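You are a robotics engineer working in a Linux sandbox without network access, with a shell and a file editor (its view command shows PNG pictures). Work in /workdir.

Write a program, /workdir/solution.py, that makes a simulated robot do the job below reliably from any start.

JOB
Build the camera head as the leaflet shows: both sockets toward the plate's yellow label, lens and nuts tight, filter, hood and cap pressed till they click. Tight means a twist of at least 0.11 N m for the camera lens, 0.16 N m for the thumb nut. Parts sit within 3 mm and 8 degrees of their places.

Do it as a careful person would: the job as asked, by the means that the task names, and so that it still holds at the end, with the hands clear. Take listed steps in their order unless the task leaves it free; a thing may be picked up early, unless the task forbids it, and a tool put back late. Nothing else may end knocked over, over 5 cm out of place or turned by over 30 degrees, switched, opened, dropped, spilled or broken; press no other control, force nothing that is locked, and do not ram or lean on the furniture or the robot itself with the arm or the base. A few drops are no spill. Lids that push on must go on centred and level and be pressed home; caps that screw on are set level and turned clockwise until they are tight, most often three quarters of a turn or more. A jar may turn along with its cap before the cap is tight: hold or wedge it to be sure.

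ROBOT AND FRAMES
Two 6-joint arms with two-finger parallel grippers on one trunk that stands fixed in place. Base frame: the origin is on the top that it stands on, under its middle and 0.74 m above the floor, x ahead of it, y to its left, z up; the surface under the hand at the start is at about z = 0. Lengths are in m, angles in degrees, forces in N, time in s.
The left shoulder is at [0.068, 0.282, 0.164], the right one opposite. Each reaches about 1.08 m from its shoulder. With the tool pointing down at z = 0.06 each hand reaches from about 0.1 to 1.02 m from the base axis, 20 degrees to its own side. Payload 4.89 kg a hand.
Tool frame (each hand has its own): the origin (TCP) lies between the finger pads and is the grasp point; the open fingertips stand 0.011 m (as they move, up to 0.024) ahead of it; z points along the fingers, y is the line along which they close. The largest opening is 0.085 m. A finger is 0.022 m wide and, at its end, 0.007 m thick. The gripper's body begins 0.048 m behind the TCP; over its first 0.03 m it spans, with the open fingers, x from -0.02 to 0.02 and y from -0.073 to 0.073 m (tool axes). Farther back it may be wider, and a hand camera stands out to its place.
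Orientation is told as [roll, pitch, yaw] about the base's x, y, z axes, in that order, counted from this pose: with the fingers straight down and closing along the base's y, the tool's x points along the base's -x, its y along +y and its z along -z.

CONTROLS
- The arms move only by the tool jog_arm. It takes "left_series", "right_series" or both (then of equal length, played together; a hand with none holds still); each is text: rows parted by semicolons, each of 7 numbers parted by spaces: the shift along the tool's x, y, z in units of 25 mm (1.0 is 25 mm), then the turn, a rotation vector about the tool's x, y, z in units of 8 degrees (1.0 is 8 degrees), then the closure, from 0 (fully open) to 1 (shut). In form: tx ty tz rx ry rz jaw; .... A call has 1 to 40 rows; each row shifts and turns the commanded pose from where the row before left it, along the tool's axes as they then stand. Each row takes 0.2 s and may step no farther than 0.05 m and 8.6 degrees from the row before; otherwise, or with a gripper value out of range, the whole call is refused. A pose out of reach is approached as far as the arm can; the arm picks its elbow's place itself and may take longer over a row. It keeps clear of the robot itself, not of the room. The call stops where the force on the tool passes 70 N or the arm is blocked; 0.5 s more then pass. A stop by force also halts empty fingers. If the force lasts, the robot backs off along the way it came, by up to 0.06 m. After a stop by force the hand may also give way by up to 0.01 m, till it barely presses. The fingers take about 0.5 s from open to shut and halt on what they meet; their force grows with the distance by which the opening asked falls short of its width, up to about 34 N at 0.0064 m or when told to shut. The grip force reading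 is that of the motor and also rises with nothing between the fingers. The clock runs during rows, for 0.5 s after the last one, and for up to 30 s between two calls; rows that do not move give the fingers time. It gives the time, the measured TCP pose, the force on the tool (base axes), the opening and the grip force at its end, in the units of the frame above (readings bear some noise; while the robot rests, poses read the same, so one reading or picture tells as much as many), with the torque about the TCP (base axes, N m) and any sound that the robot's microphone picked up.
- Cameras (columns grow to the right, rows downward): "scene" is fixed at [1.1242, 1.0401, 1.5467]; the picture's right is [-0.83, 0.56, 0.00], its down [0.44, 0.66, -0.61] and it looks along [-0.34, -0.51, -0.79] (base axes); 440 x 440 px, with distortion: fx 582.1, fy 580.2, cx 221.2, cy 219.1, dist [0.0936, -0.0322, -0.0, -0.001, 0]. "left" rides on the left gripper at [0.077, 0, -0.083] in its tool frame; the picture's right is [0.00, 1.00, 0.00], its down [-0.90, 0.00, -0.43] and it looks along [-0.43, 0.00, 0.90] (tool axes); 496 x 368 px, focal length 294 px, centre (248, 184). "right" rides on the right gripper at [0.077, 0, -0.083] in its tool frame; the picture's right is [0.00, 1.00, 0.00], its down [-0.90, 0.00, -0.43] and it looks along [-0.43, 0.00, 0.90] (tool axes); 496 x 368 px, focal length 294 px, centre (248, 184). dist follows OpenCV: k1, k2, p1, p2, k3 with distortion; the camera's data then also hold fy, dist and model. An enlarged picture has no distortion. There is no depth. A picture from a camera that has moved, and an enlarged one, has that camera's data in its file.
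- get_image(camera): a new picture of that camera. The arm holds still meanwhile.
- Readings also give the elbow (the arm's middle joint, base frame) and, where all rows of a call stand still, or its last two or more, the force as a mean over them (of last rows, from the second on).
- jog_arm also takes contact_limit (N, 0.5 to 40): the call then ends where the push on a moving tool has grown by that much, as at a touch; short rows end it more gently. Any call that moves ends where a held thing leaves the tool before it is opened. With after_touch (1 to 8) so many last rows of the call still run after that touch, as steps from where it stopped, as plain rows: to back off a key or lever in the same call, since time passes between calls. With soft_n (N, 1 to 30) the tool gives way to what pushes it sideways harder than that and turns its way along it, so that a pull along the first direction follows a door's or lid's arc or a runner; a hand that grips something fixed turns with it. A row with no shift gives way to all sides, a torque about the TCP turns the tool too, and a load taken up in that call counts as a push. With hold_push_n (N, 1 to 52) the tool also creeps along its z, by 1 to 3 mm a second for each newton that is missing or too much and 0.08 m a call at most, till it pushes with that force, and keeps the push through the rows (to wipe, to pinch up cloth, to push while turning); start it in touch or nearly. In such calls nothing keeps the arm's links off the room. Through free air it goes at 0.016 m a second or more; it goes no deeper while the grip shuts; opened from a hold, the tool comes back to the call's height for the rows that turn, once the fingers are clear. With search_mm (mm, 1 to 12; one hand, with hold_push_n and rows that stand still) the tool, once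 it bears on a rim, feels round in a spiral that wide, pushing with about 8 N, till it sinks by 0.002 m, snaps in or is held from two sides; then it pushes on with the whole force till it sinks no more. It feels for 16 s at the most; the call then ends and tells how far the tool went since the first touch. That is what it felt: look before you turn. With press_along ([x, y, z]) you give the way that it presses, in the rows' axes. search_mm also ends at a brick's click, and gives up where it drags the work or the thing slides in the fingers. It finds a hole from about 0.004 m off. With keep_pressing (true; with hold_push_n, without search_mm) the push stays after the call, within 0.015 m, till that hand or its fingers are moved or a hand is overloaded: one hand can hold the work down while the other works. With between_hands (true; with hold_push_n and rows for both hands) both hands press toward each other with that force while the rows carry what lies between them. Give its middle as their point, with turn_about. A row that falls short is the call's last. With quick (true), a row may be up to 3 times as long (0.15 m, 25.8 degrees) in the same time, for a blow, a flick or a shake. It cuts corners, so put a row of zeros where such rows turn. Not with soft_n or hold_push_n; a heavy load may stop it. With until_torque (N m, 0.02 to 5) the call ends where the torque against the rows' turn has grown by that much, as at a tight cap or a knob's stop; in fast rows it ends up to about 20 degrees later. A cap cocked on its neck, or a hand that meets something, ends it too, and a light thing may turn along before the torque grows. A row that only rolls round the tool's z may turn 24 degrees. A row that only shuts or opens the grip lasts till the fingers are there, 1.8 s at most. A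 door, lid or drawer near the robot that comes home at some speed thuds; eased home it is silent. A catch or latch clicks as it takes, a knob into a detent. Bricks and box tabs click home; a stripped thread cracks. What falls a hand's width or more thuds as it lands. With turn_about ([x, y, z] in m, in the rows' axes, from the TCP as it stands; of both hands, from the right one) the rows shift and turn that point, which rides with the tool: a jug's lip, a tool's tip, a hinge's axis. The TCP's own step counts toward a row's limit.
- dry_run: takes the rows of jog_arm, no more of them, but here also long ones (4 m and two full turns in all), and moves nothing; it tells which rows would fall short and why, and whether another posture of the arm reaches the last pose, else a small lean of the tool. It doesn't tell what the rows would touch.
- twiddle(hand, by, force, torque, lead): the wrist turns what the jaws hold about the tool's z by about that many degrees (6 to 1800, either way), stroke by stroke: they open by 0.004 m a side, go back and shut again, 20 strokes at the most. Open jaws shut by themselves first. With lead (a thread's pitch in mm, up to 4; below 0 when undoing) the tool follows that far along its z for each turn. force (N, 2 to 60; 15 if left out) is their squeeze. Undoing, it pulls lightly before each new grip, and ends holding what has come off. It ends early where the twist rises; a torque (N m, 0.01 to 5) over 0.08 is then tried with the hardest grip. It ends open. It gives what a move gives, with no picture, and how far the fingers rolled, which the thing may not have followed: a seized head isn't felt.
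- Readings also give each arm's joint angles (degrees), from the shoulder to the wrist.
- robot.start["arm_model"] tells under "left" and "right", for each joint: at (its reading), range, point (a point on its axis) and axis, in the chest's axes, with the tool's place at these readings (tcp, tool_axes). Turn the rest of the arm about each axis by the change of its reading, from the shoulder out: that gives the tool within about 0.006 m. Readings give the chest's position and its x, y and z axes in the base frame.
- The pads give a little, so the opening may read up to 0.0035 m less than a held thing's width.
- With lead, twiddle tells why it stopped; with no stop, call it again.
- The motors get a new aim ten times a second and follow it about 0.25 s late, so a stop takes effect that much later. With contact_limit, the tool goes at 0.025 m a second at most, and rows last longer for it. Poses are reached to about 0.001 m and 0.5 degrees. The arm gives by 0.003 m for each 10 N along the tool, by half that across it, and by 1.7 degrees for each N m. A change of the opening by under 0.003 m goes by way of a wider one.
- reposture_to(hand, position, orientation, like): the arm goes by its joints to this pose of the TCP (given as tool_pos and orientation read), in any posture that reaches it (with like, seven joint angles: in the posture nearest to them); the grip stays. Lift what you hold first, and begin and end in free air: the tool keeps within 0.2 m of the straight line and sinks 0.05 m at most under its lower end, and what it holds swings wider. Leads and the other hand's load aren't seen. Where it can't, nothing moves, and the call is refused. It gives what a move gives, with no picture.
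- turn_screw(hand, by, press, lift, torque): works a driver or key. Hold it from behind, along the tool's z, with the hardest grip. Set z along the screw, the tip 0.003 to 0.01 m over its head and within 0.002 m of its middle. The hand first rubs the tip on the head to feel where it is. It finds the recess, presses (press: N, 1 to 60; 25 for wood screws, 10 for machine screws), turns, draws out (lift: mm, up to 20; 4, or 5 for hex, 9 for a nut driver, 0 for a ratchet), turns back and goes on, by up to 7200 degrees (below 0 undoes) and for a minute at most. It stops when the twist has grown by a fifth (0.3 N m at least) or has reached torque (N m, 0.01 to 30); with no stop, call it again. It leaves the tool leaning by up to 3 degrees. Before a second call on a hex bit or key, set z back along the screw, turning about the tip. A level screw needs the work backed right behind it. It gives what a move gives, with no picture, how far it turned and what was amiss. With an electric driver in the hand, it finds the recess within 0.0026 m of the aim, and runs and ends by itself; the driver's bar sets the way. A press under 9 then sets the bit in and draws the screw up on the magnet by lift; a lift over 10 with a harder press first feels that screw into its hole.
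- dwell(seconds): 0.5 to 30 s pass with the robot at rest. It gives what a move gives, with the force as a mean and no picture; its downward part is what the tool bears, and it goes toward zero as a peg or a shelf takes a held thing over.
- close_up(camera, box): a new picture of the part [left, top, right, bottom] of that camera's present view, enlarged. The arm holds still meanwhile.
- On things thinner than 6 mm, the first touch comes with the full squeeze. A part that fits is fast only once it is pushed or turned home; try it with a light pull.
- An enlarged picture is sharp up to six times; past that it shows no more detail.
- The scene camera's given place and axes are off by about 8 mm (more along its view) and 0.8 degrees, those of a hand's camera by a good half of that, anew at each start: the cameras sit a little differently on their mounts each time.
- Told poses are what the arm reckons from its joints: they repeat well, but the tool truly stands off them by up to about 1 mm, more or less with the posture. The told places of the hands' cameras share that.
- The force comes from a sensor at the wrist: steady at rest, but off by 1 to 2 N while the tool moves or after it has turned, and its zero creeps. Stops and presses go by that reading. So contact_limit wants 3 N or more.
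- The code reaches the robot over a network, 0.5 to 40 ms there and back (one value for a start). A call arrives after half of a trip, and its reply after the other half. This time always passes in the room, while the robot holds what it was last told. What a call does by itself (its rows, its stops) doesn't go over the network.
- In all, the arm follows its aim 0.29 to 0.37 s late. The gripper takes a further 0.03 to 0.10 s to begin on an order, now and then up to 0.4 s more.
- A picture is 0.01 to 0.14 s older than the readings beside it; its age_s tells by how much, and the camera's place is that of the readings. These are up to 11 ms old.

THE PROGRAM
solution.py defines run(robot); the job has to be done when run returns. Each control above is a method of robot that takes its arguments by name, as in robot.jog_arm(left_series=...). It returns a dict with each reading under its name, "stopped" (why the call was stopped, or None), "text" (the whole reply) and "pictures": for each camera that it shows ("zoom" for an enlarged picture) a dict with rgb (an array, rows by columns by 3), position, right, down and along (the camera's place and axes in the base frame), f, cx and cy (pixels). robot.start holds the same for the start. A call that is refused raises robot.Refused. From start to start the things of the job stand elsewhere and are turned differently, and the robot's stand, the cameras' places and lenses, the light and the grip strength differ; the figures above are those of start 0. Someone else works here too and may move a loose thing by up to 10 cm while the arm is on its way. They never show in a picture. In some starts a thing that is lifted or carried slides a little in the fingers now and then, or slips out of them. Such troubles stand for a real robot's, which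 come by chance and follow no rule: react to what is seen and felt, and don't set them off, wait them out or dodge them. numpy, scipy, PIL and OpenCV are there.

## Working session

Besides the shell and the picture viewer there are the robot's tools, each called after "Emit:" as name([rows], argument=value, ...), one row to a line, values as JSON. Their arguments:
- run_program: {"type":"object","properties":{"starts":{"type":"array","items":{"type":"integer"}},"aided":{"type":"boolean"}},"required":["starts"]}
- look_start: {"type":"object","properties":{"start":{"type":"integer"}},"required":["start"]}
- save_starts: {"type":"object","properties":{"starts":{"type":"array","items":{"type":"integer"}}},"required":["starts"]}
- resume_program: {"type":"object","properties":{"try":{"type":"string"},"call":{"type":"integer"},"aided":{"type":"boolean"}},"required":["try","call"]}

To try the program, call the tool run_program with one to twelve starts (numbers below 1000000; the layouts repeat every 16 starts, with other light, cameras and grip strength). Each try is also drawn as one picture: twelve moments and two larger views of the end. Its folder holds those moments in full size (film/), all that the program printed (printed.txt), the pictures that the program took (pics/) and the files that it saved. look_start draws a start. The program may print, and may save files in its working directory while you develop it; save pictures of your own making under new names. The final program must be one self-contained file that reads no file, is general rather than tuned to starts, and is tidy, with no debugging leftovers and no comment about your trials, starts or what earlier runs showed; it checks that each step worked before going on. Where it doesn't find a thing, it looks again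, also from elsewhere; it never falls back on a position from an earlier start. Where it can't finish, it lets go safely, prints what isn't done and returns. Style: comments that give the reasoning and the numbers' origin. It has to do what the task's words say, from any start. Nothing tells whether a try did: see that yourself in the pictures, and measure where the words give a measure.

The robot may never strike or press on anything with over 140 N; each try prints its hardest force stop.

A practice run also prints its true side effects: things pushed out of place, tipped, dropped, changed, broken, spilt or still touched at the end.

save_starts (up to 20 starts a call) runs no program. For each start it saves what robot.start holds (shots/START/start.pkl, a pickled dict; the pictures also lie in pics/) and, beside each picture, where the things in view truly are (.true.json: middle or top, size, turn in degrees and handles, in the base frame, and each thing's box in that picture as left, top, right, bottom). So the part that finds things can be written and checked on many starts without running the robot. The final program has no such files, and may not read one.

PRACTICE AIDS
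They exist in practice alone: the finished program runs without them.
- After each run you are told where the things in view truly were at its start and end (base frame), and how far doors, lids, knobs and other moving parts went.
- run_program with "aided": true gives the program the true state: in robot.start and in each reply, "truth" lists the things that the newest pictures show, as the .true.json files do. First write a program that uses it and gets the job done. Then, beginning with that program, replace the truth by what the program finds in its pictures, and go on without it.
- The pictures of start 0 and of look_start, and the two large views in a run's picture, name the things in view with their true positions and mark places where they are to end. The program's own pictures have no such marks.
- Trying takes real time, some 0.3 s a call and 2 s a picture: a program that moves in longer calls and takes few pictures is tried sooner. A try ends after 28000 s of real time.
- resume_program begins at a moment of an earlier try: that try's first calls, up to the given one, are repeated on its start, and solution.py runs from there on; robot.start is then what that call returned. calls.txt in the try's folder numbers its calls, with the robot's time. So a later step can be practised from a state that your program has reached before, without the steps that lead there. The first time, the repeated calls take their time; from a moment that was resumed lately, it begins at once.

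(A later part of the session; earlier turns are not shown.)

View /workdir/dev/m.png

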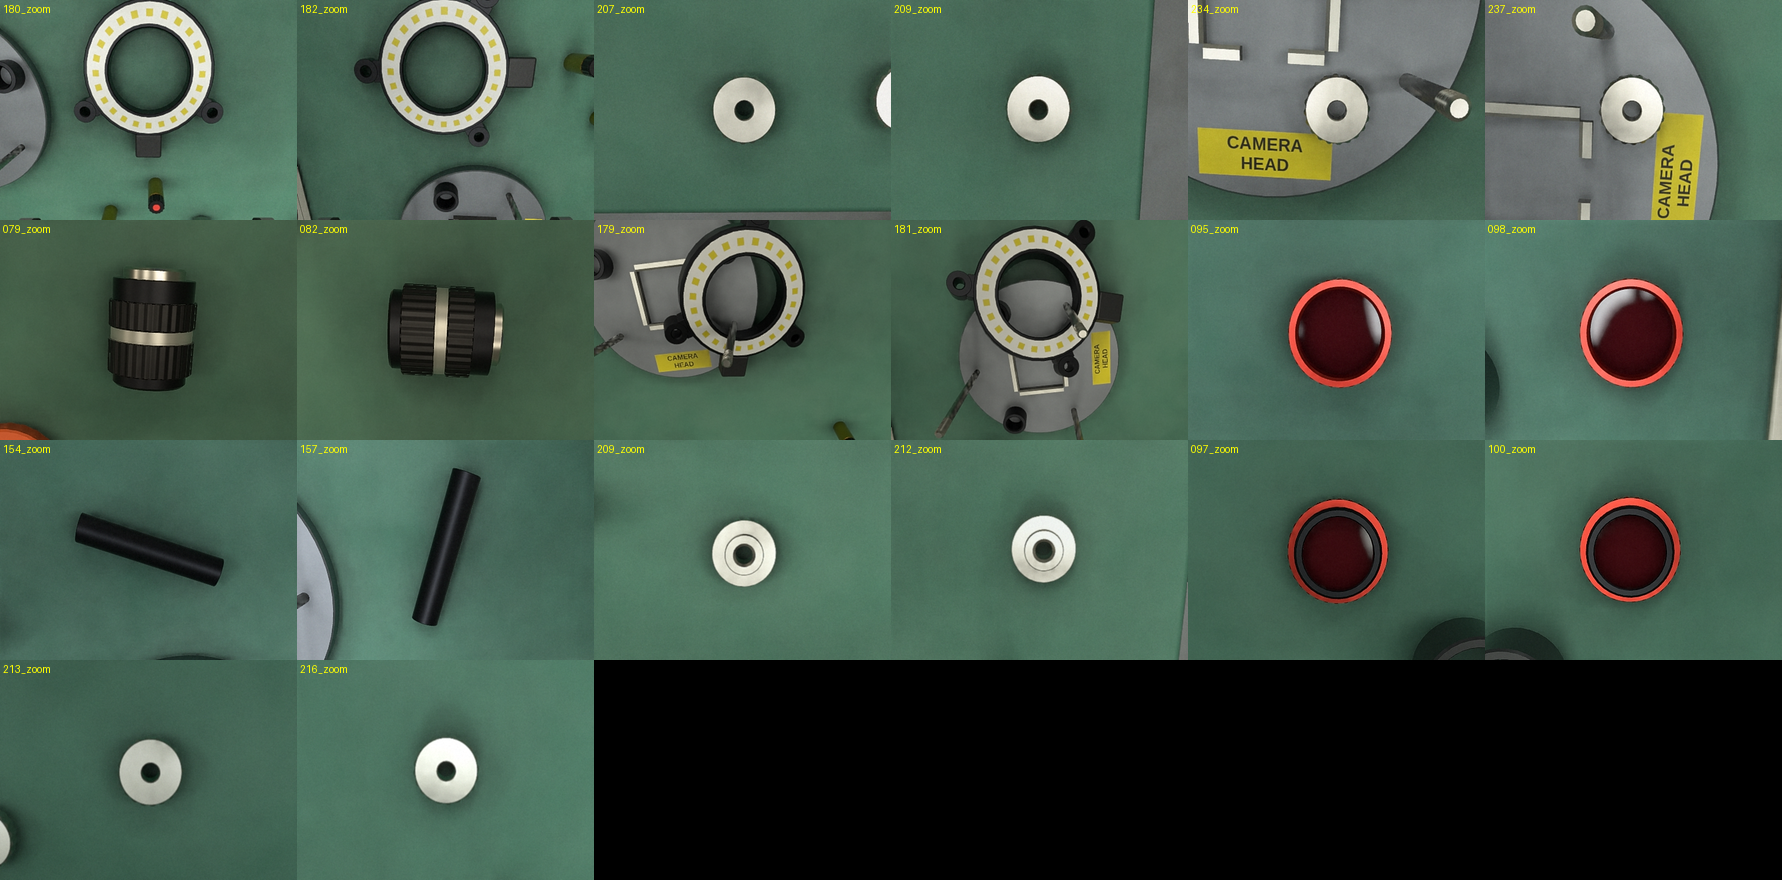

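```bash
cd /workdir && ls && wc -l src/*.py dev/*.py && cat dev/build.sh && cat src/a_vision.py
```

```text
dev
pics
runs
shots
solution.py
src
start0
   307 src/a_vision.py
   138 src/b_parts.py
   140 src/c_hand.py
    49 src/d_cal.py
    61 src/e_grip.py
   399 src/f_job.py
    25 dev/dbg.py
    35 dev/det1.py
    29 dev/det2.py
    17 dev/det3.py
    32 dev/geo1.py
    29 dev/geo2.py
    19 dev/geo3.py
    34 dev/geo4.py
    25 dev/geo5.py
    18 dev/geo6.py
    18 dev/geo7.py
    46 dev/geo8.py
    35 dev/ih1.py
    14 dev/layouts.py
    55 dev/lib0.py
    12 dev/mont.py
    26 dev/off.py
    14 dev/shots.py
   100 dev/vis0.py
    22 dev/x1.py
    83 dev/x2.py
    35 dev/x3.py
    52 dev/x4.py
    56 dev/x5.py
    17 dev/x6.py
    13 dev/x7.py
    34 dev/x8.py
    57 dev/xlib.py
  2046 total
#!/bin/bash
cd /workdir; cat src/a_vision.py src/b_parts.py src/c_hand.py src/d_cal.py src/e_grip.py src/f_job.py dev/dbg.py "$@" > solution.py; python3 -c "exec(open('/workdir/solution.py').read())"; date
from dataclasses import dataclass

import cv2
import numpy as np
from scipy.ndimage import gaussian_filter1d
from scipy.optimize import least_squares
from scipy.spatial.transform import Rotation

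MM = 1e-3
UP = np.array([0.0, 0.0, 1.0])


# ---------------------------------------------------------------- poses

def turn(vector):
    return Rotation.from_rotvec(vector).as_matrix()


def spin(degrees):
    return turn(UP * np.radians(degrees))


def wrap(degrees, period=360.0):
    return (degrees + period / 2) % period - period / 2


def heading(degrees):
    return np.array([np.cos(np.radians(degrees)), np.sin(np.radians(degrees)), 0.0])


class Pose:
    """A rigid frame: origin p (m) and axes as the columns of R."""

    def __init__(self, p=(0, 0, 0), R=np.eye(3)):
        self.p, self.R = np.array(p, float), np.array(R, float)

    def __matmul__(self, other):
        return Pose(self(other.p), self.R @ other.R)

    def __call__(self, points):
        return np.asarray(points, float) @ self.R.T + self.p

    def inv(self):
        return Pose(-self.p @ self.R, self.R.T)

    def shifted(self, by):
        return Pose(self.p + by, self.R)

    def nudged(self, x):
        """Shifted by x[:3] and turned about its own origin by x[3:6], both in the outer axes."""
        return Pose(self.p + x[:3], turn(x[3:6]) @ self.R)

    @property
    def yaw(self):
        return np.degrees(np.arctan2(self.R[1, 0], self.R[0, 0]))

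    @property
    def tilt(self):
        return np.degrees(np.arccos(min(1.0, self.R[2, 2])))


def upright(p, yaw=0.0):
    return Pose(p, spin(yaw))


# ---------------------------------------------------------------- pictures

# Colour differences that an edge shows from its inner to its outer side.
BRIGHT = np.array([1, 1, 1]) / 3
DARK = -BRIGHT
YELLOW = np.array([0.5, 0.5, -1.0])
RED = np.array([1.0, -0.5, -0.5])
BLUE = np.array([-0.3, -0.7, 1.0])
OFF_MAT = np.array([1.0, -1.3, 0.3])      # blind to grey, so shadows and glints count little
ANY = np.zeros(3)
MAT_COLOUR = np.array([88.0, 138.0, 110.0])   # the mat under neutral light; pictures are balanced to it


def ramp(value, low, high):
    return np.clip((value - low) / (high - low), 0, 1)


def mat_balance(rgb):
    """Gains that give the green mat its usual colour, or None where little of it shows."""
    pixels = rgb[::3, ::3].reshape(-1, 3).astype(float)
    r, g, b = pixels.T
    green = (g > 1.2 * r) & (g > b) & (g > 40)
    return MAT_COLOUR / np.median(pixels[green], axis=0) if green.mean() > 0.15 else None


class View:
    """One picture with its camera. `mount` is the camera's true pose in its told frame."""

    def __init__(self, picture, gains, mount=Pose()):
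        self.image = (picture["rgb"] * gains).astype(np.float32)
        u, _, vt = np.linalg.svd(np.column_stack([picture[k] for k in ("right", "down", "along")]))
        self.told = Pose(picture["position"], u @ vt)
        self.camera = self.told @ mount
        self.f = picture["f"]
        self.centre = np.array([picture["cx"], picture["cy"]]) - 0.5   # told from the picture's corner
        self._classes = None

    def pixels(self, points, camera=None):
        camera = camera or self.camera
        d = (points - camera.p) @ camera.R
        return self.centre + self.f * d[..., :2] / np.maximum(d[..., 2:], 1e-3)

    def inside(self, uv, margin=3):
        height, width = self.image.shape[:2]
        return (uv > margin).all(-1) & (uv < [width - 1 - margin, height - 1 - margin]).all(-1)

    def classes(self, name):
        """How well each pixel fits a colour class, 0 to 1; a leading '-' asks for the opposite."""
        if self._classes is None:
            r, g, b = cv2.split(cv2.GaussianBlur(self.image, (0, 0), 0.6))
            light = (r + g + b) / 3
            green = (g - r) / (g + r + 20)        # 0.2 on the mat, 0 on grey things
            blue = ramp((b - g) / (b + g + 20), 0.06, 0.15)
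            warm = ramp(-green, 0.08, 0.2)
            yellow = ramp((np.minimum(r, g) - b) / (light + 20), 0.2, 0.4) * (1 - warm)
            mat = ramp(green, 0.07, 0.14) * (1 - blue)
            grey = (1 - mat) * (1 - warm) * (1 - blue) * (1 - yellow)
            self._classes = {
                "mat": mat, "blue": blue, "red": warm, "grey": grey, "metal": (1 - mat) * (1 - blue),
                "yellow": yellow * ramp(light, 90, 120),
                "dark": ramp(-light, -105, -80),
                "black": ramp(-light, -115, -90) * (1 - warm) * (1 - ramp(green, 0.1, 0.18)),
                "pale": grey * ramp(light, 45, 75),
                "white": (1 - mat) * (1 - warm) * (1 - blue) * ramp(light, 125, 160),
            }
        return 1 - self._classes[name[1:]] if name[0] == "-" else self._classes[name]

    def sample(self, name, points):
        """The class's value at points of the room; 0 where they lie outside the picture."""
        uv = self.pixels(points).astype(np.float32).reshape(-1, points.shape[-2], 2)
        values = cv2.remap(self.classes(name), uv[..., 0], uv[..., 1], cv2.INTER_LINEAR)
        return values.reshape(points.shape[:-1])


def search(view, zones, centre, half, cell):
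    """Places near `centre` where an upright part shows its rings of colour: [(score, point)], best first.

    Each zone (z, inner radius, outer radius, class; mm) is read in the level plane at its own
    height, which undoes the perspective. The score is the geometric mean over the zones.
    """
    rim = int(max(zone[2] for zone in zones) * MM / cell) + 1
    nx, ny = (np.broadcast_to(half, 2) / cell).astype(int) + rim
    gx, gy = np.meshgrid(np.arange(-nx, nx + 1) * cell, np.arange(-ny, ny + 1) * cell, indexing="ij")
    radius = np.hypot(*np.mgrid[-rim:rim + 1, -rim:rim + 1]) * cell / MM
    score = 1.0
    for z, inner, outer, name in zones:
        plane = np.dstack([gx, gy, np.full_like(gx, z * MM)]) + centre
        ring = ((radius >= inner) & (radius <= outer)).astype(np.float32)
        mean = cv2.filter2D(view.sample(name, plane), -1, ring / ring.sum(), borderType=cv2.BORDER_CONSTANT)
        score = score * np.maximum(mean, 0)
    score = score[rim:-rim, rim:-rim] ** (1 / len(zones))
    gx, gy = gx[rim:-rim, rim:-rim], gy[rim:-rim, rim:-rim]
    found = []
    while len(found) < 20 and score.max() > 0.3:
        i = np.unravel_index(score.argmax(), score.shape)
        found.append((float(score[i]), centre + [gx[i], gy[i], 0]))
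        score[np.hypot(gx - gx[i], gy - gy[i]) < rim * cell] = 0
    return found


def search_yaw(view, marks, place, period=360):
    """The turn of an upright part at which its marks (x, y, z, radius, class; mm) show best."""
    yaws = np.arange(-period / 2, period / 2, 1.0)
    turns = np.array([spin(a) for a in yaws])
    pattern = np.array([[0, 0, 0]] + [r * heading(a) for r in (0.5, 1) for a in range(0, 360, 45)])
    score = 0
    for x, y, z, radius, name in marks:
        points = ([x, y, z] + radius * pattern) * MM
        score = score + view.sample(name, np.einsum("aij,nj->ani", turns, points) + place).mean(1)
    return yaws[gaussian_filter1d(score, 1.5, mode="wrap").argmax()]


# ---------------------------------------------------------------- fitting outlines
# An outline is an array of edge points: place (3), tangent (3; the inner side lies to its left),
# the normal of the face that must look at the camera (3), and the colour difference (3).
NEAR, FAR = 1, -1


def edge_points(places, tangents, faces, colour):
    n = len(places)
    return np.hstack([places * MM] + [np.broadcast_to(a, (n, 3)) for a in (tangents, faces, colour)])


def circle(radius, z, colour, half=0, at=(0, 0), n=48):
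    """A level circle (mm); `half` keeps only the side NEAR to the camera or FAR from it."""
    out = np.array([heading(a) for a in (np.arange(n) + 0.5) * 360 / n])
    return edge_points(radius * out + [at[0], at[1], z], np.cross(UP, out), half * out if half else UP, colour)


def line(a, b, colour, n, face=UP):
    a, b = np.array(a, float), np.array(b, float)
    return edge_points(a + (b - a) * np.linspace(0.12, 0.88, n)[:, None], (b - a) / np.linalg.norm(b - a),
                       face, colour)


def rectangle(x0, x1, y0, y1, z, colour, pitch=3.5):
    corners = np.array([[x0, y0, z], [x1, y0, z], [x1, y1, z], [x0, y1, z], [x0, y0, z]], float)
    return np.vstack([line(a, b, colour, max(2, int(np.linalg.norm(b - a) / pitch)))
                      for a, b in zip(corners, corners[1:])])


def flanks(radius, z0, z1, colour, eye, at=(0, 0), n=16):
    """The two contour lines of an upright cylinder (mm) as seen from `eye` (m, in the part's frame)."""
    dx, dy = eye[:2] / MM - at
    if np.hypot(dx, dy) < 2 * radius:
        return np.zeros((0, 12))
    toward, apart = np.degrees(np.arctan2(dy, dx)), np.degrees(np.arccos(radius / np.hypot(dx, dy)))
    lines = []
    for sign, ends in ((1, (z0, z1)), (-1, (z1, z0))):
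        foot = radius * heading(toward + sign * apart) + [at[0], at[1], 0]
        lines.append(line(foot + UP * ends[0], foot + UP * ends[1], colour, n, heading(toward)))
    return np.vstack(lines)


def find_edges(view, camera, pose, outline, reach):
    """Looks across each outline point, `reach` pixels either way, for the edge that belongs to it."""
    places = pose(outline[:, :3])
    uv = view.pixels(places, camera)
    along = view.pixels(places + 0.1 * MM * outline[:, 3:6] @ pose.R.T, camera) - uv
    along /= np.linalg.norm(along, axis=1, keepdims=True) + 1e-12
    inward = np.column_stack([along[:, 1], -along[:, 0]])
    steps = np.arange(-reach - 2, reach + 2.01, 0.5)
    profile = 0
    for k in (-1, 0, 1):
        at = (uv[:, None] + steps[:, None] * inward[:, None] + k * along[:, None]).astype(np.float32)
        profile = profile + cv2.remap(view.image, at[..., 0], at[..., 1], cv2.INTER_LINEAR,
                                      borderMode=cv2.BORDER_REPLICATE) / 3
    slope = 2 * gaussian_filter1d(profile, 1.4, axis=1, order=1)
    colour = outline[:, 9:]
    rise = np.where(colour.any(1)[:, None], (slope * colour[:, None]).sum(2), np.linalg.norm(slope, axis=2) / 2)
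    peak = np.zeros(rise.shape, bool)
    peak[:, 4:-4] = (rise[:, 4:-4] >= rise[:, 5:-3]) & (rise[:, 4:-4] > rise[:, 3:-5])
    best = np.clip((rise * peak * np.exp(-0.5 * (steps / (0.8 * reach)) ** 2)).argmax(1), 1, len(steps) - 2)
    rows = np.arange(len(best))
    a, b, c = rise[rows, best - 1], rise[rows, best], rise[rows, best + 1]
    offset = steps[best] + 0.5 * np.clip(0.5 * (a - c) / (a - 2 * b + c - 1e-9), -1, 1)
    expected = view.inside(uv) & (((camera.p - places) * (outline[:, 6:9] @ pose.R.T)).sum(1) > 0)
    # 2.5 grey levels a pixel stands clear of the grain once three profiles are averaged.
    return uv + offset[:, None] * inward, inward, expected, expected & peak[rows, best] & (b > 2.5)


def fit_edges(views, outline, unpack, spread, reaches):
    """Robust Gauss-Newton fit of an outline to the edges in some views.

    unpack(x, view) gives the part's pose and the camera's for the unknowns x; `spread` is how far
    each of them may be from zero. The search narrows through `reaches` (mm at the part).
    Returns x and the share of the expected points that lie on an edge.
    """
    spread = np.asarray(spread, float)
    x = np.zeros(len(spread))
    for reach in reaches:
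        seen, expected = [], 0
        for view in views:
            pose, camera = unpack(x, view)
            points = outline(pose.inv()(camera.p))
            scale = view.f * MM / np.linalg.norm(pose(points[:, :3].mean(0)) - camera.p)
            pixels = max(2.0, reach * scale)
            uv, inward, shown, ok = find_edges(view, camera, pose, points, pixels)
            seen.append((view, points[ok, :3], uv[ok], inward[ok], max(0.4, pixels / 5), max(0.9, 0.25 * scale)))
            expected += shown.sum()

        def misses(y):
            out = []
            for view, places, uv, inward, _, _ in seen:
                pose, camera = unpack(y, view)
                out.append(((view.pixels(pose(places), camera) - uv) * inward).sum(1))
            return np.concatenate(out)

        soft, close = (np.concatenate([np.full(len(s[1]), s[k]) for s in seen]) for k in (4, 5))
        for _ in range(4):
            r = misses(x)
            J = np.column_stack([(misses(x + 1e-6 * e) - r) / 1e-6 for e in np.eye(len(x))])
            # Neighbouring points share their errors, so each counts as good to twice `soft` only.
            w = 1 / (1 + (r / soft) ** 2) / (2 * soft) ** 2
            x = x - np.linalg.solve(J.T * w @ J + np.diag(spread ** -2), J.T * w @ r + x / spread ** 2)
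    return x, (np.abs(misses(x)) < close).sum() / max(expected, 20)


def fit_pose(views, outline, guess, spread, reaches=(2.0, 1.0, 0.5, 0.4)):
    """The pose near `guess` that fits best; `spread` in mm and degrees along the base's axes."""
    spread = np.concatenate([np.multiply(spread[:3], MM), np.radians(spread[3:])])
    x, share = fit_edges(views, outline, lambda x, view: (guess.nudged(x), view.camera), spread, reaches)
    return guess.nudged(x), share


def scan(view, outline, poses, blur):
    """How well an outline lies on edges, 0 to 1, at each of many like poses; `blur` (mm) suits their spacing."""
    middle = poses[len(poses) // 2]
    points = outline(middle.inv()(view.camera.p))
    points = points[((view.camera.p - middle(points[:, :3])) * (points[:, 6:9] @ middle.R.T)).sum(1) > 0]
    R, p = np.array([pose.R for pose in poses]), np.array([pose.p for pose in poses])
    places = points[:, :3] @ R.transpose(0, 2, 1) + p[:, None]
    uv = view.pixels(places)
    along = view.pixels(places + 0.1 * MM * points[:, 3:6] @ R.transpose(0, 2, 1)) - uv
    sigma = max(0.8, blur * MM * view.f / np.linalg.norm(middle.p - view.camera.p))
    inward = 1.5 * sigma * along[..., ::-1] * [1, -1] / (np.linalg.norm(along, axis=2, keepdims=True) + 1e-12)
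    image = cv2.GaussianBlur(view.image, (0, 0), sigma)
    inner, outer = (cv2.remap(image, at.astype(np.float32), None, cv2.INTER_LINEAR, borderMode=cv2.BORDER_REPLICATE)
                    for at in (uv + inward, uv - inward))
    step, colour = inner - outer, points[:, 9:]
    rise = np.where(colour.any(1), np.maximum((step * colour).sum(2), 0), np.linalg.norm(step, axis=2) / 2)
    return (rise / (rise + 25) * view.inside(uv)).mean(1)
```

```bash
cd /workdir && cat src/b_parts.py src/c_hand.py
```

```text
# ---------------------------------------------------------------- the parts
# Sizes are in mm, measured in the hand cameras' pictures and by touch. A part's frame has its
# origin in the middle of its foot and x toward its socket; the plate's x points at the label.

STUDS = [63 * MM * heading(a) for a in (60, 180, 300)]
CUPS = [63 * MM * heading(a) for a in (120, 240)]
WALL = 42.05 * MM         # where flat 22 mm pads centre on the wall (radii 33 and 53) of the two rings

LABEL = rectangle(53.1, 71.15, -27, 27, 14.1, YELLOW)
RIM = circle(79.9, 13, OFF_MAT, n=72)
NEST = np.vstack([rectangle(*box, 22, BRIGHT) for box in (
    (-27.5, -23.8, -22.5, 22.5), (-22.5, 22.5, 23.8, 27.5), (-22.5, 22.5, -27.5, -23.8),
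    (23.8, 27.5, 8.9, 22.5), (23.8, 27.5, -22.5, -8.9))])


def lugs(radius, z, colour):
    return [circle(radius, z, colour, at=stud[:2] / MM, n=20) for stud in STUDS]


@dataclass(eq=False)
class Part:
    name: str
    height: float
    radius: float         # of its footprint
    zones: list           # see search()
    edges: list
    wall: tuple = None    # radius, from, to and colour of a cylinder whose contour is fitted too
    marks: list = None    # see search_yaw(); only where its turn matters
    period: float = 360   # of its symmetry, in degrees
    stand: float = 0      # the height that it waits on
    width: float = 0      # between the fingers
    tips: float = 0       # the fingertips' height over its foot when it is held
    entry: float = 0      # its foot's height where it first can meet its seat
    seat: float = 0       # its foot's height in the finished head
    torque: float = 0     # N m, if it is screwed on
    rim: float = None     # the opening at which the fingertips bear on its top, if it clicks on

    def outline(self, eye):
        return np.vstack(self.edges + ([flanks(*self.wall, eye)] if self.wall else []))

    @property
    def by_wall(self):
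        """Too wide for the fingers, and so held by its wall."""
        return 2 * self.radius > 85


PLATE = Part(
    "plate", 14, 80, [(14, 68, 78, "-mat"), (14, 30, 50, "pale"), (14, 70, 78, "pale"), (0, 84, 92, "mat")],
    [LABEL, RIM], marks=[(62, y, 14, 6, "yellow") for y in (-21, -10, 0, 10, 21)])
CAMERA = Part(
    "camera", 48, 31, [(42, 19, 22, "blue"), (48, 14, 17, "-mat"), (48, 0, 12, "-blue"), (42, 32, 36, "-blue")],
    [rectangle(-21.4, 21.4, -21.4, 21.4, 41.8, BLUE), circle(17.45, 47.6, -BLUE), circle(13.7, 48, ANY)],
    # The socket's side shows no mat, and shows metal unless the blue housing hides it.
    marks=([(x, y, 42, 2.5, "blue") for x in (-18, 18) for y in (-18, 18)]
           + [(30, 0, 16, 3, "-mat"), (30, 0, 16, 3, "metal"), (30, 0, 16, 3, "metal")]),
    width=44, tips=22, entry=22, seat=14)
LENS = Part(
    "lens", 45, 18,
    [(45, 13.5, 17, "black"), (45, 0, 12, "-mat"), (45, 0, 12, "-red"), (45, 0, 12, "-black"), (42, 20, 24, "-black")],
    [circle(15.45, 44.2, DARK, FAR), circle(12.5, 45.2, BLUE), circle(17.6, 27.3, DARK, NEAR),
     circle(16.85, 22.5, BRIGHT, NEAR)],
    width=36, tips=28, entry=62, seat=58, torque=0.11)
FILTER = Part(
    "filter", 16, 19.5, [(11, 17, 19, "red"), (16, 14, 16, "dark"), (16, 0, 12, "-mat"), (11, 21.5, 25, "-red")],
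    [circle(19.4, 0, RED, NEAR), circle(16.6, 15, DARK, FAR), circle(16.85, 11.1, -RED, NEAR),
     circle(13.7, 15.6, RED, NEAR)],
    width=39, tips=2.5, entry=103, seat=98, rim=24)
LASER = Part(
    "laser", 46, 7.5, [(46, 0, 2.5, "red"), (46, 4.5, 7, "dark"), (46, 4.5, 9, "-red")],
    [circle(3.1, 46.1, RED, n=32), circle(7, 0.2, YELLOW, NEAR, n=32), circle(6.9, 45.6, DARK, FAR, n=32),
     circle(7.15, 34, -YELLOW, NEAR, n=32)], wall=(7, 2, 32, YELLOW),
    width=15, tips=30, entry=32, seat=14)
TUBE = Part(
    "spacer", 83, 8, [(83, 0, 7.5, "black"), (83, 9.5, 13, "-black"), (0, 10, 16, "-black")],
    [circle(7.9, 82.7, ANY, FAR, n=32), circle(7.55, 82.8, BRIGHT, NEAR, n=32), circle(4.42, 83, DARK, n=32),
     circle(8, 0.1, ANY, NEAR, n=32)], wall=(8, 2, 60, ANY),
    stand=8, width=16, tips=62, entry=131, seat=14)
RING = Part(
    "ring light", 18, 73, [(18, 37, 49, "white"), (18, 50.5, 53, "dark"), (18, 0, 25, "-white"), (18, 33, 35, "dark")],
    [circle(49.9, 18.3, BRIGHT, n=60), circle(35.7, 18.3, DARK), *lugs(4.6, 18.2, DARK), *lugs(9.5, 18, ANY),
     line((56, -11.75, 17.4), (73.3, -11.75, 17.4), ANY, 6), line((73.3, -11.75, 17.4), (73.3, 11.75, 17.4), ANY, 8),
     line((73.3, 11.75, 17.4), (56, 11.75, 17.4), ANY, 6)],
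    marks=[(*(s[:2] / MM), 18, 7, "black") for s in STUDS] + [(65, y, 17, 5, "black") for y in (-6, 6)],
    width=21, tips=11, entry=131, seat=97)
DIFFUSER = Part(
    "diffuser", 9, 73,
    [(9, 34, 52, "white"), (9, 0, 29, "mat"), (9, 55, 60, "-white"), (9, 49, 52, "white"), (9, 34, 36, "white"),
     (9, 55, 60, "-black")],
    [circle(52.9, 8.5, BRIGHT, n=60), circle(32.75, 8.3, DARK), *lugs(3.55, 8.4, DARK), *lugs(9.45, 9, BRIGHT)],
    marks=[(*(s[:2] / MM), 9, 8, "white") for s in STUDS], period=120,
    width=21, tips=1.5, entry=131, seat=115)
NUT = Part(
    "nut", 14, 12.5, [(14, 4, 10, "-mat"), (14, 5, 10, "-dark"), (14, 15, 20, "mat")],
    [circle(11.55, 14, ANY), circle(3.75, 14, ANY, n=24)],
    width=25, tips=2.5, entry=131, seat=124, torque=0.16)
HOOD = Part(
    "hood", 32, 21.5,
    [(32, 18, 21, "black"), (32, 0, 15, "dark"), (32, 0, 15, "-blue"), (32, 23, 27, "-black"), (32, 18, 21, "grey")],
    [circle(21.5, 31, DARK, FAR), circle(21.5, 0.2, ANY, NEAR), circle(17.5, 32, DARK), circle(21.5, 31, BRIGHT, NEAR)],
    width=43, tips=18, entry=114, seat=109.5, rim=32)
CAP = Part(
    "cap", 12, 25.5, [(12, 0, 23, "red"), (12, 0, 23, "-dark"), (12, 20, 24, "red"), (12, 27, 31, "-red")],
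    [circle(25.45, 11, RED, FAR, n=60), circle(25.45, 0.1, RED, NEAR, n=60), circle(25.4, 11, BRIGHT, NEAR, n=60)],
    width=51, tips=2, entry=142, seat=133.5, rim=24)

# The leaflet's steps: each part with its place on the plate.
MIDDLE = np.zeros(3)
STEPS = ([(CAMERA, MIDDLE), (LENS, MIDDLE), (FILTER, MIDDLE)] + [(LASER, cup) for cup in CUPS]
         + [(TUBE, stud) for stud in STUDS] + [(RING, MIDDLE), (DIFFUSER, MIDDLE)]
         + [(NUT, stud) for stud in STUDS] + [(HOOD, MIDDLE), (CAP, MIDDLE)])


def grid(*axes):
    return np.stack(np.meshgrid(*axes, indexing="ij"), -1).reshape(-1, len(axes))


def span(low, high, step):
    return np.arange(low, high + step / 2, step)


def settle(view, part, guess, half=3.0):
    """Fits an upright part within `half` mm of a guess, at the guess's height: (pose, share of its outline)."""
    poses = [guess.shifted([x * MM, y * MM, 0]) for x, y in grid(*[span(-half, half, 0.75)] * 2)]
    guess = poses[scan(view, part.outline, poses, 0.5).argmax()]
    spread = (2, 2, 0.1, 0.05, 0.05, 5 if part.marks else 0.01)
    return fit_pose([view], part.outline, guess, spread, (3, 1.5, 0.7, 0.5) if part.marks else (1, 0.5, 0.4))


def sight(view, part, near, half, yaw=None):
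    """The best fit of a part that stands near a point: (pose, quality from 0 to 1)."""
    best = None, 0.0
    for score, place in search(view, part.zones, near, half, max(0.5, part.radius / 40) * MM)[:2]:
        turned = yaw if yaw is not None else search_yaw(view, part.marks, place, part.period) if part.marks else 0
        pose, share = settle(view, part, upright(place, turned))
        best = max(best, (pose, np.sqrt(score * share)), key=lambda found: found[1])
    return best


# ---------------------------------------------------------------- the hands

FINGERS_DOWN = np.diag([-1.0, 1.0, -1.0])
_LEAN = np.radians(25.5)                  # the hand camera's told place and axes in the tool frame
HAND_CAMERA = Pose([0.077, 0, -0.083], [[0, -np.cos(_LEAN), -np.sin(_LEAN)], [1, 0, 0],
                                        [0, -np.sin(_LEAN), np.cos(_LEAN)]])
WRIST_END = 172.0                         # degrees either way; the joint itself ends at 175
SHUT = 1.0


def tool(p, yaw=0.0):
    """A tool pose with the fingers straight down."""
    return Pose(p, spin(yaw) @ FINGERS_DOWN)


def tool_yaw(pose):
    return Pose(R=pose.R @ FINGERS_DOWN).yaw


def closure(opening):
    """The jaw value for an opening in mm."""
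    return float(np.clip(1 - opening / 85, 0, 1))


def tip_ahead(opening):
    """How far (mm) the fingertips stand ahead of the TCP: each finger swings on a 57 mm link."""
    return np.sqrt(57.15 ** 2 - (opening / 2 - 5.4) ** 2) - 32.6


class Hand:
    def __init__(self, robot, side, readings):
        self.robot, self.side, self.readings = robot, side, readings
        self.sign = 1 if side == "left" else -1
        self.jaw = closure(self.opening)
        self.mount = Pose()
        self.offsets = []
        self.gains = np.ones(3)
        self.heard = ""
        self.focal, self.size = 294.0, np.array([496, 368])
        self.aim = self.reading     # the commanded pose: rows start from it, not from the noisy reading

    def read(self, name):
        return np.array(self.readings[f"{self.side}_{name}"], float)

    def call(self, control, **arguments):
        reply = getattr(self.robot, control)(**arguments)
        self.readings.update(reply)
        self.heard += "".join(line for line in reply["text"].splitlines() if line.startswith("heard"))
        return reply

    @property
    def reading(self):
        R = Rotation.from_euler("xyz", self.read("orientation"), degrees=True).as_matrix()
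        return Pose(self.read("tool_pos"), R @ FINGERS_DOWN)

    @property
    def offset(self):
        """The pictures place the tool up to 1 mm off the readings; all planning is done in their frame."""
        return np.median(self.offsets[-9:], 0) if self.offsets else np.zeros(3)

    @property
    def pose(self):
        return self.reading.shifted(self.offset)

    @property
    def opening(self):
        return float(self.read("opening")) / MM

    def azimuth(self, p):
        """The heading of the arm's plane with the TCP at p; the wrist lies 0.134 m beside that plane."""
        dx, dy = p[0] - 0.06, p[1] - 0.42 * self.sign
        return np.degrees(np.arctan2(dy, dx) + self.sign * np.arcsin(min(1, 0.134 / np.hypot(dx, dy))))

    def wrist(self, pose):
        """The last joint's angle at a pose, counter-clockwise from above."""
        return wrap(tool_yaw(pose) - self.azimuth(pose.p))

    def rows(self, start, goal, step, jaw):
        """Rows along the straight line, turning the way that the wrist's range allows."""
        roll = tool_yaw(goal) - tool_yaw(start)
        needed = self.wrist(goal) + self.azimuth(goal.p) - self.wrist(start) - self.azimuth(start.p)
        roll += 360 * round((needed - roll) / 360)
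        lean = Rotation.from_matrix(start.R.T @ spin(-roll) @ goal.R).as_rotvec()
        n = int(max(np.linalg.norm(goal.p - start.p) / step, np.hypot(roll, np.degrees(np.linalg.norm(lean))) / 8)) + 1
        poses = [Pose(start.p + (goal.p - start.p) * t, spin(roll * t) @ start.R @ turn(lean * t))
                 for t in np.linspace(0, 1, n + 1)]
        steps = [a.inv() @ b for a, b in zip(poses, poses[1:])]
        return [[*(d.p / 0.025), *(Rotation.from_matrix(d.R).as_rotvec(degrees=True) / 8), jaw] for d in steps]

    def jog(self, rows, **options):
        """Plays rows; returns why they were stopped, or None."""
        for first in range(0, len(rows), 40):
            some = rows[first:first + 40]
            text = ";".join(" ".join(f"{v:.5f}" for v in row) for row in some)
            stopped = self.call("jog_arm", **{f"{self.side}_series": text}, **options)["stopped"]
            start, self.jaw = self.aim, some[-1][6]
            for row in some:
                self.aim = self.aim @ Pose(np.multiply(row[:3], 0.025), turn(np.radians(row[3:6]) * 8))
            if stopped and "contact_limit" in options:      # the aim stays on its line, as far as the tool got
                way = self.aim.p - start.p
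                self.aim = self.aim.shifted(way * ((self.reading.p - self.aim.p) @ way) / (way @ way))
            elif stopped:
                self.aim = self.reading
            if stopped:
                return stopped

    def mend_aim(self):
        """In free air the tool scatters by 0.2 mm round its aim, so each reading mends a part of the estimate."""
        miss = np.r_[self.reading.p - self.aim.p, Rotation.from_matrix(self.reading.R @ self.aim.R.T).as_rotvec()]
        self.aim = self.aim.nudged(miss * (0.3 if np.linalg.norm(miss[:3]) < 2 * MM else 1))

    def move(self, *goals, step=0.04, jaw=None, **options):
        """Goes through the goals in straight lines."""
        path, jaw = [self.aim.shifted(self.offset), *goals], self.jaw if jaw is None else jaw
        return self.jog([row for a, b in zip(path, path[1:]) for row in self.rows(a, b, step, jaw)], **options)

    def still(self, n=1, jaw=None, **options):
        return self.jog([[0] * 6 + [self.jaw if jaw is None else jaw]] * n, **options)

    def look(self, at=None, size=None):
        """A picture from this hand; with `at`, enlarged to show about `size` (mm) round that point."""
        if at is None:
            picture = self.call("get_image", camera=self.side)["pictures"][self.side]
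            self.focal, self.size = picture["f"], np.array(picture["rgb"].shape[1::-1])
        else:
            d = (self.pose @ HAND_CAMERA @ self.mount).inv()(at)
            half = self.size / 2 / np.clip(self.size[1] * np.linalg.norm(d) / (self.focal * size * MM), 1.05, 6)
            middle = np.clip(self.size / 2 + self.focal * d[:2] / d[2], half, self.size - half)
            box = [int(round(v)) for v in (*(middle - half), *(middle + half))]
            picture = self.call("close_up", camera=self.side, box=box)["pictures"]["zoom"]
        gains = mat_balance(picture["rgb"])
        self.gains = self.gains if gains is None else gains
        view = View(picture, self.gains, self.mount)
        self.offsets.append((view.told @ HAND_CAMERA.inv()).p - self.read("tool_pos"))
        return view

    def look_at(self, part, pose, margin=22):
        return self.look(pose(UP * 0.6 * part.height * MM), 2 * part.radius + part.height / 2 + margin)
```

```bash
cd /workdir && cat src/d_cal.py src/e_grip.py dev/dbg.py
```

```text
# ---------------------------------------------------------------- the hand cameras' true places

def vantage(x, y, z):
    """The tool pose that puts the hand camera at a point, with the fingers tipped out of the way below it."""
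    R = turn([0, np.radians(16), 0]) @ FINGERS_DOWN
    return Pose(np.array([x, y, z]) - R @ HAND_CAMERA.p, R)


def calibrate(hand, plate):
    """Fits the camera's mount and the plate together to four views of the empty plate.

    Turning the wrist between the views tells an error of the mount from one of the plate's place.
    Returns the plate's pose, or None if the views do not agree on it.
    """
    outline = np.vstack([LABEL, RIM, NEST])
    views, poses = [], []
    for yaw, x, y, z in ((0, 0, 70, 200), (-100, 10, 0, 180), (80, 10, 0, 180), (0, 10, -40, 180)):
        yaw, y = yaw * hand.sign, y * hand.sign
        hand.move(tool(plate.p * [1, 1, 0] + spin(yaw) @ [x, y, z] * MM, yaw))
        view = hand.look_at(PLATE, plate, 18)
        guess, _ = sight(view, PLATE, plate.p * [1, 1, 0], 0.03)
        if guess is None:
            return None
        pose, _ = fit_pose([view], PLATE.outline, guess, (5, 5, 8, 1, 1, 3), (5, 3, 1.5))
        pose, _ = fit_pose([view], lambda eye: outline, pose, (5, 5, 8, 1, 1, 3), (1.5, 1, 0.7))
        views.append(view)
        poses.append(pose)
    start = upright(poses[0].p * [1, 1, 0], poses[0].yaw)
    corners = np.array([0.07 * heading(a) + 0.014 * UP for a in range(0, 360, 90)])
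    # The mount is off by some 6 mm and 0.6 degrees; the plate lies flat on the table.
    spread = np.array([6 * MM] * 3 + [np.radians(0.6)] * 3 + [0.02, 0.02, 0.7 * MM, 0.002, 0.002, 0.05])

    def mismatch(x):
        mount = Pose().nudged(x[:6])
        errors = [((view.told @ mount @ view.camera.inv() @ pose)(corners) - start.nudged(x[6:])(corners)).ravel()
                  for view, pose in zip(views, poses)]
        return np.concatenate(errors + [0.5 * MM * x / spread]) / MM

    rough = least_squares(mismatch, np.zeros(12), x_scale=spread).x
    mount, start = Pose().nudged(rough[:6]), start.nudged(rough[6:])
    x, share = fit_edges(views, lambda eye: outline,
                         lambda x, view: (start.nudged(x[6:]), view.told @ mount.nudged(x[:6])), spread, (2, 1, 0.7))
    log("calibrate", hand.side, mount.nudged(x[:6]), start.nudged(x[6:]), share)
    if share < 0.75:
        return None
    hand.mount, plate = mount.nudged(x[:6]), start.nudged(x[6:])
    return upright(plate.p * [1, 1, 0], plate.yaw)


# ---------------------------------------------------------------- gripping

GAP = 8.0                 # mm more than a part's width: several times the error of sight and arm


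def grips(part):
    """The tool poses, in the part's frame, that can hold it."""
    height = (part.tips + tip_ahead(part.width)) * MM * UP
    if part.by_wall:      # between the lugs, but not on the socket
        return [tool(WALL * heading(a) + height, a + side)
                for a in ((120, 240) if part is RING else (0, 120, 240)) for side in (90, -90)]
    return [tool(height, yaw) for yaw in range(0, 360, 90 if part.marks else 10)]


def clearance(pose, opening, posts):
    """The least gap (mm) between an upright gripper and posts (x, y, radius, top; mm) as it comes down."""
    x, y, _ = pose.inv()(np.column_stack([posts[:, :2] * MM, np.full(len(posts), pose.p[2])])).T / MM
    tips, half = -tip_ahead(opening), opening / 2
    gaps = []
    # Pads, fingers, knuckles, body and camera: from and to along x, half width, underside over the TCP.
    for x0, x1, wide, low in ((-11, 11, half + 7, tips), (-11, 11, half + 14, tips + 6),
                              (-16, 16, half + 32, tips + 30), (-20, 20, 73, 48), (-55, 100, 45, 80)):
        beside = np.hypot(x - np.clip(x, x0, x1), y - np.clip(y, -wide, wide)) - posts[:, 2]
        gaps.append(np.maximum(beside, pose.p[2] / MM + low - posts[:, 3]))
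    return np.min(gaps)


def slid(part, held, x):
    """A held part's pose in the tool frame after a shift x[:3] and a turn x[3:] about the pads."""
    if part.by_wall:      # a curved wall that slides along the pads turns the ring about its own axis
        held, x = held @ upright(MIDDLE, np.degrees(x[0] / WALL)), np.r_[0, x[1:]]
    pads = Pose([0, 0, 0.018])
    return pads @ Pose().nudged(x) @ pads.inv() @ held


def measure_hold(hand, part, held):
    """Looks how a part lies in the fingers now: its pose in the tool frame, or None if it does not show.

    One view tells little along its own line, so a slide is believed only if it fits clearly better.
    """
    view = hand.look_at(part, hand.pose @ held, 24)
    frame = view.told @ HAND_CAMERA.inv()

    def fit(start, spread):
        spread = np.r_[np.multiply(spread[:3], MM), np.radians(spread[3:])]
        x, share = fit_edges([view], part.outline, lambda x, _: (frame @ slid(part, held, start + x), view.camera),
                             spread, (1.2, 0.7, 0.4))
        return share, start + x

    same = fit(np.zeros(6), (0.3, 0.3, 0.3, 0.2, 0.3, 0.2))
    # The pads leave it free to shift in their plane and to swing about their normal.
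    swings = span(-12, 12, 1.5 if part.by_wall or part is TUBE else 4)
    starts = [np.array([x * MM, 0, z * MM, 0, np.radians(swing), 0])
              for x, swing, z in grid(span(-9, 9, 1.5), swings, span(-7.5, 12, 1.5))]
    scores = scan(view, part.outline, [frame @ slid(part, held, start) for start in starts], 0.7)
    moved = max((fit(starts[i], (3, 0.4, 3, 0.5, 4, 0.3)) for i in np.argsort(-scores)[:5]), key=lambda f: f[0])
    share, x = moved if moved[0] > same[0] + 0.12 else same
    log("hold", part.name, "same", same[0], same[1] / [MM, MM, MM, .01745, .01745, .01745], "moved", moved[0], moved[1] / [MM, MM, MM, .01745, .01745, .01745])
    return slid(part, held, x) if share > 0.3 else None


def _f(a):
    if isinstance(a, Pose):
        return f"<{(a.p/MM).round(1).tolist()} r{Rotation.from_matrix(a.R).as_rotvec(degrees=True).round(1).tolist()}>"
    if isinstance(a, np.ndarray): return str(a.round(2).tolist())
    if isinstance(a, (float, np.floating)): return f"{a:.2f}"
    if isinstance(a, (list, tuple)): return "(" + " ".join(_f(b) for b in a) + ")"
    return str(a)
_state = {"n": 0, "t": 0}
def _w(*a):
    with open("log.txt", "a") as f: print(*a, file=f)
def log(*a): _w(f"[{_state['n']} {_state['t']}]", *[_f(b) for b in a])
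_call = Hand.call
def call(self, control, **arguments):
    r = _call(self, control, **arguments)
    _state["n"] += 1; _state["t"] = r.get("t", _state["t"])
    if "truth" in r: _state["truth"] = r["truth"]
    extra = [l for l in r["text"].split("\n") if l.startswith(("heard", "stopped", "fingers", "row", "note", "fell"))]
    if control not in ("get_image", "close_up"):
        opt = {k: v for k, v in arguments.items() if not k.endswith("series")}
        p = self.pose
        _w(f"    ({_state['n']} {r['t']}) {self.side[0]} {control[:3]}{opt if opt else ''} p={_f((p.p/MM).round(1))} o={_f(self.read('orientation'))} F={_f(self.read('ft_force'))} w={self.opening:.1f}", " | ".join(e[:110] for e in extra), r["text"].replace("\n"," ")[:0] if control!="twiddle" else "T="+_f(self.read("torque")))
    return r
Hand.call = call
```

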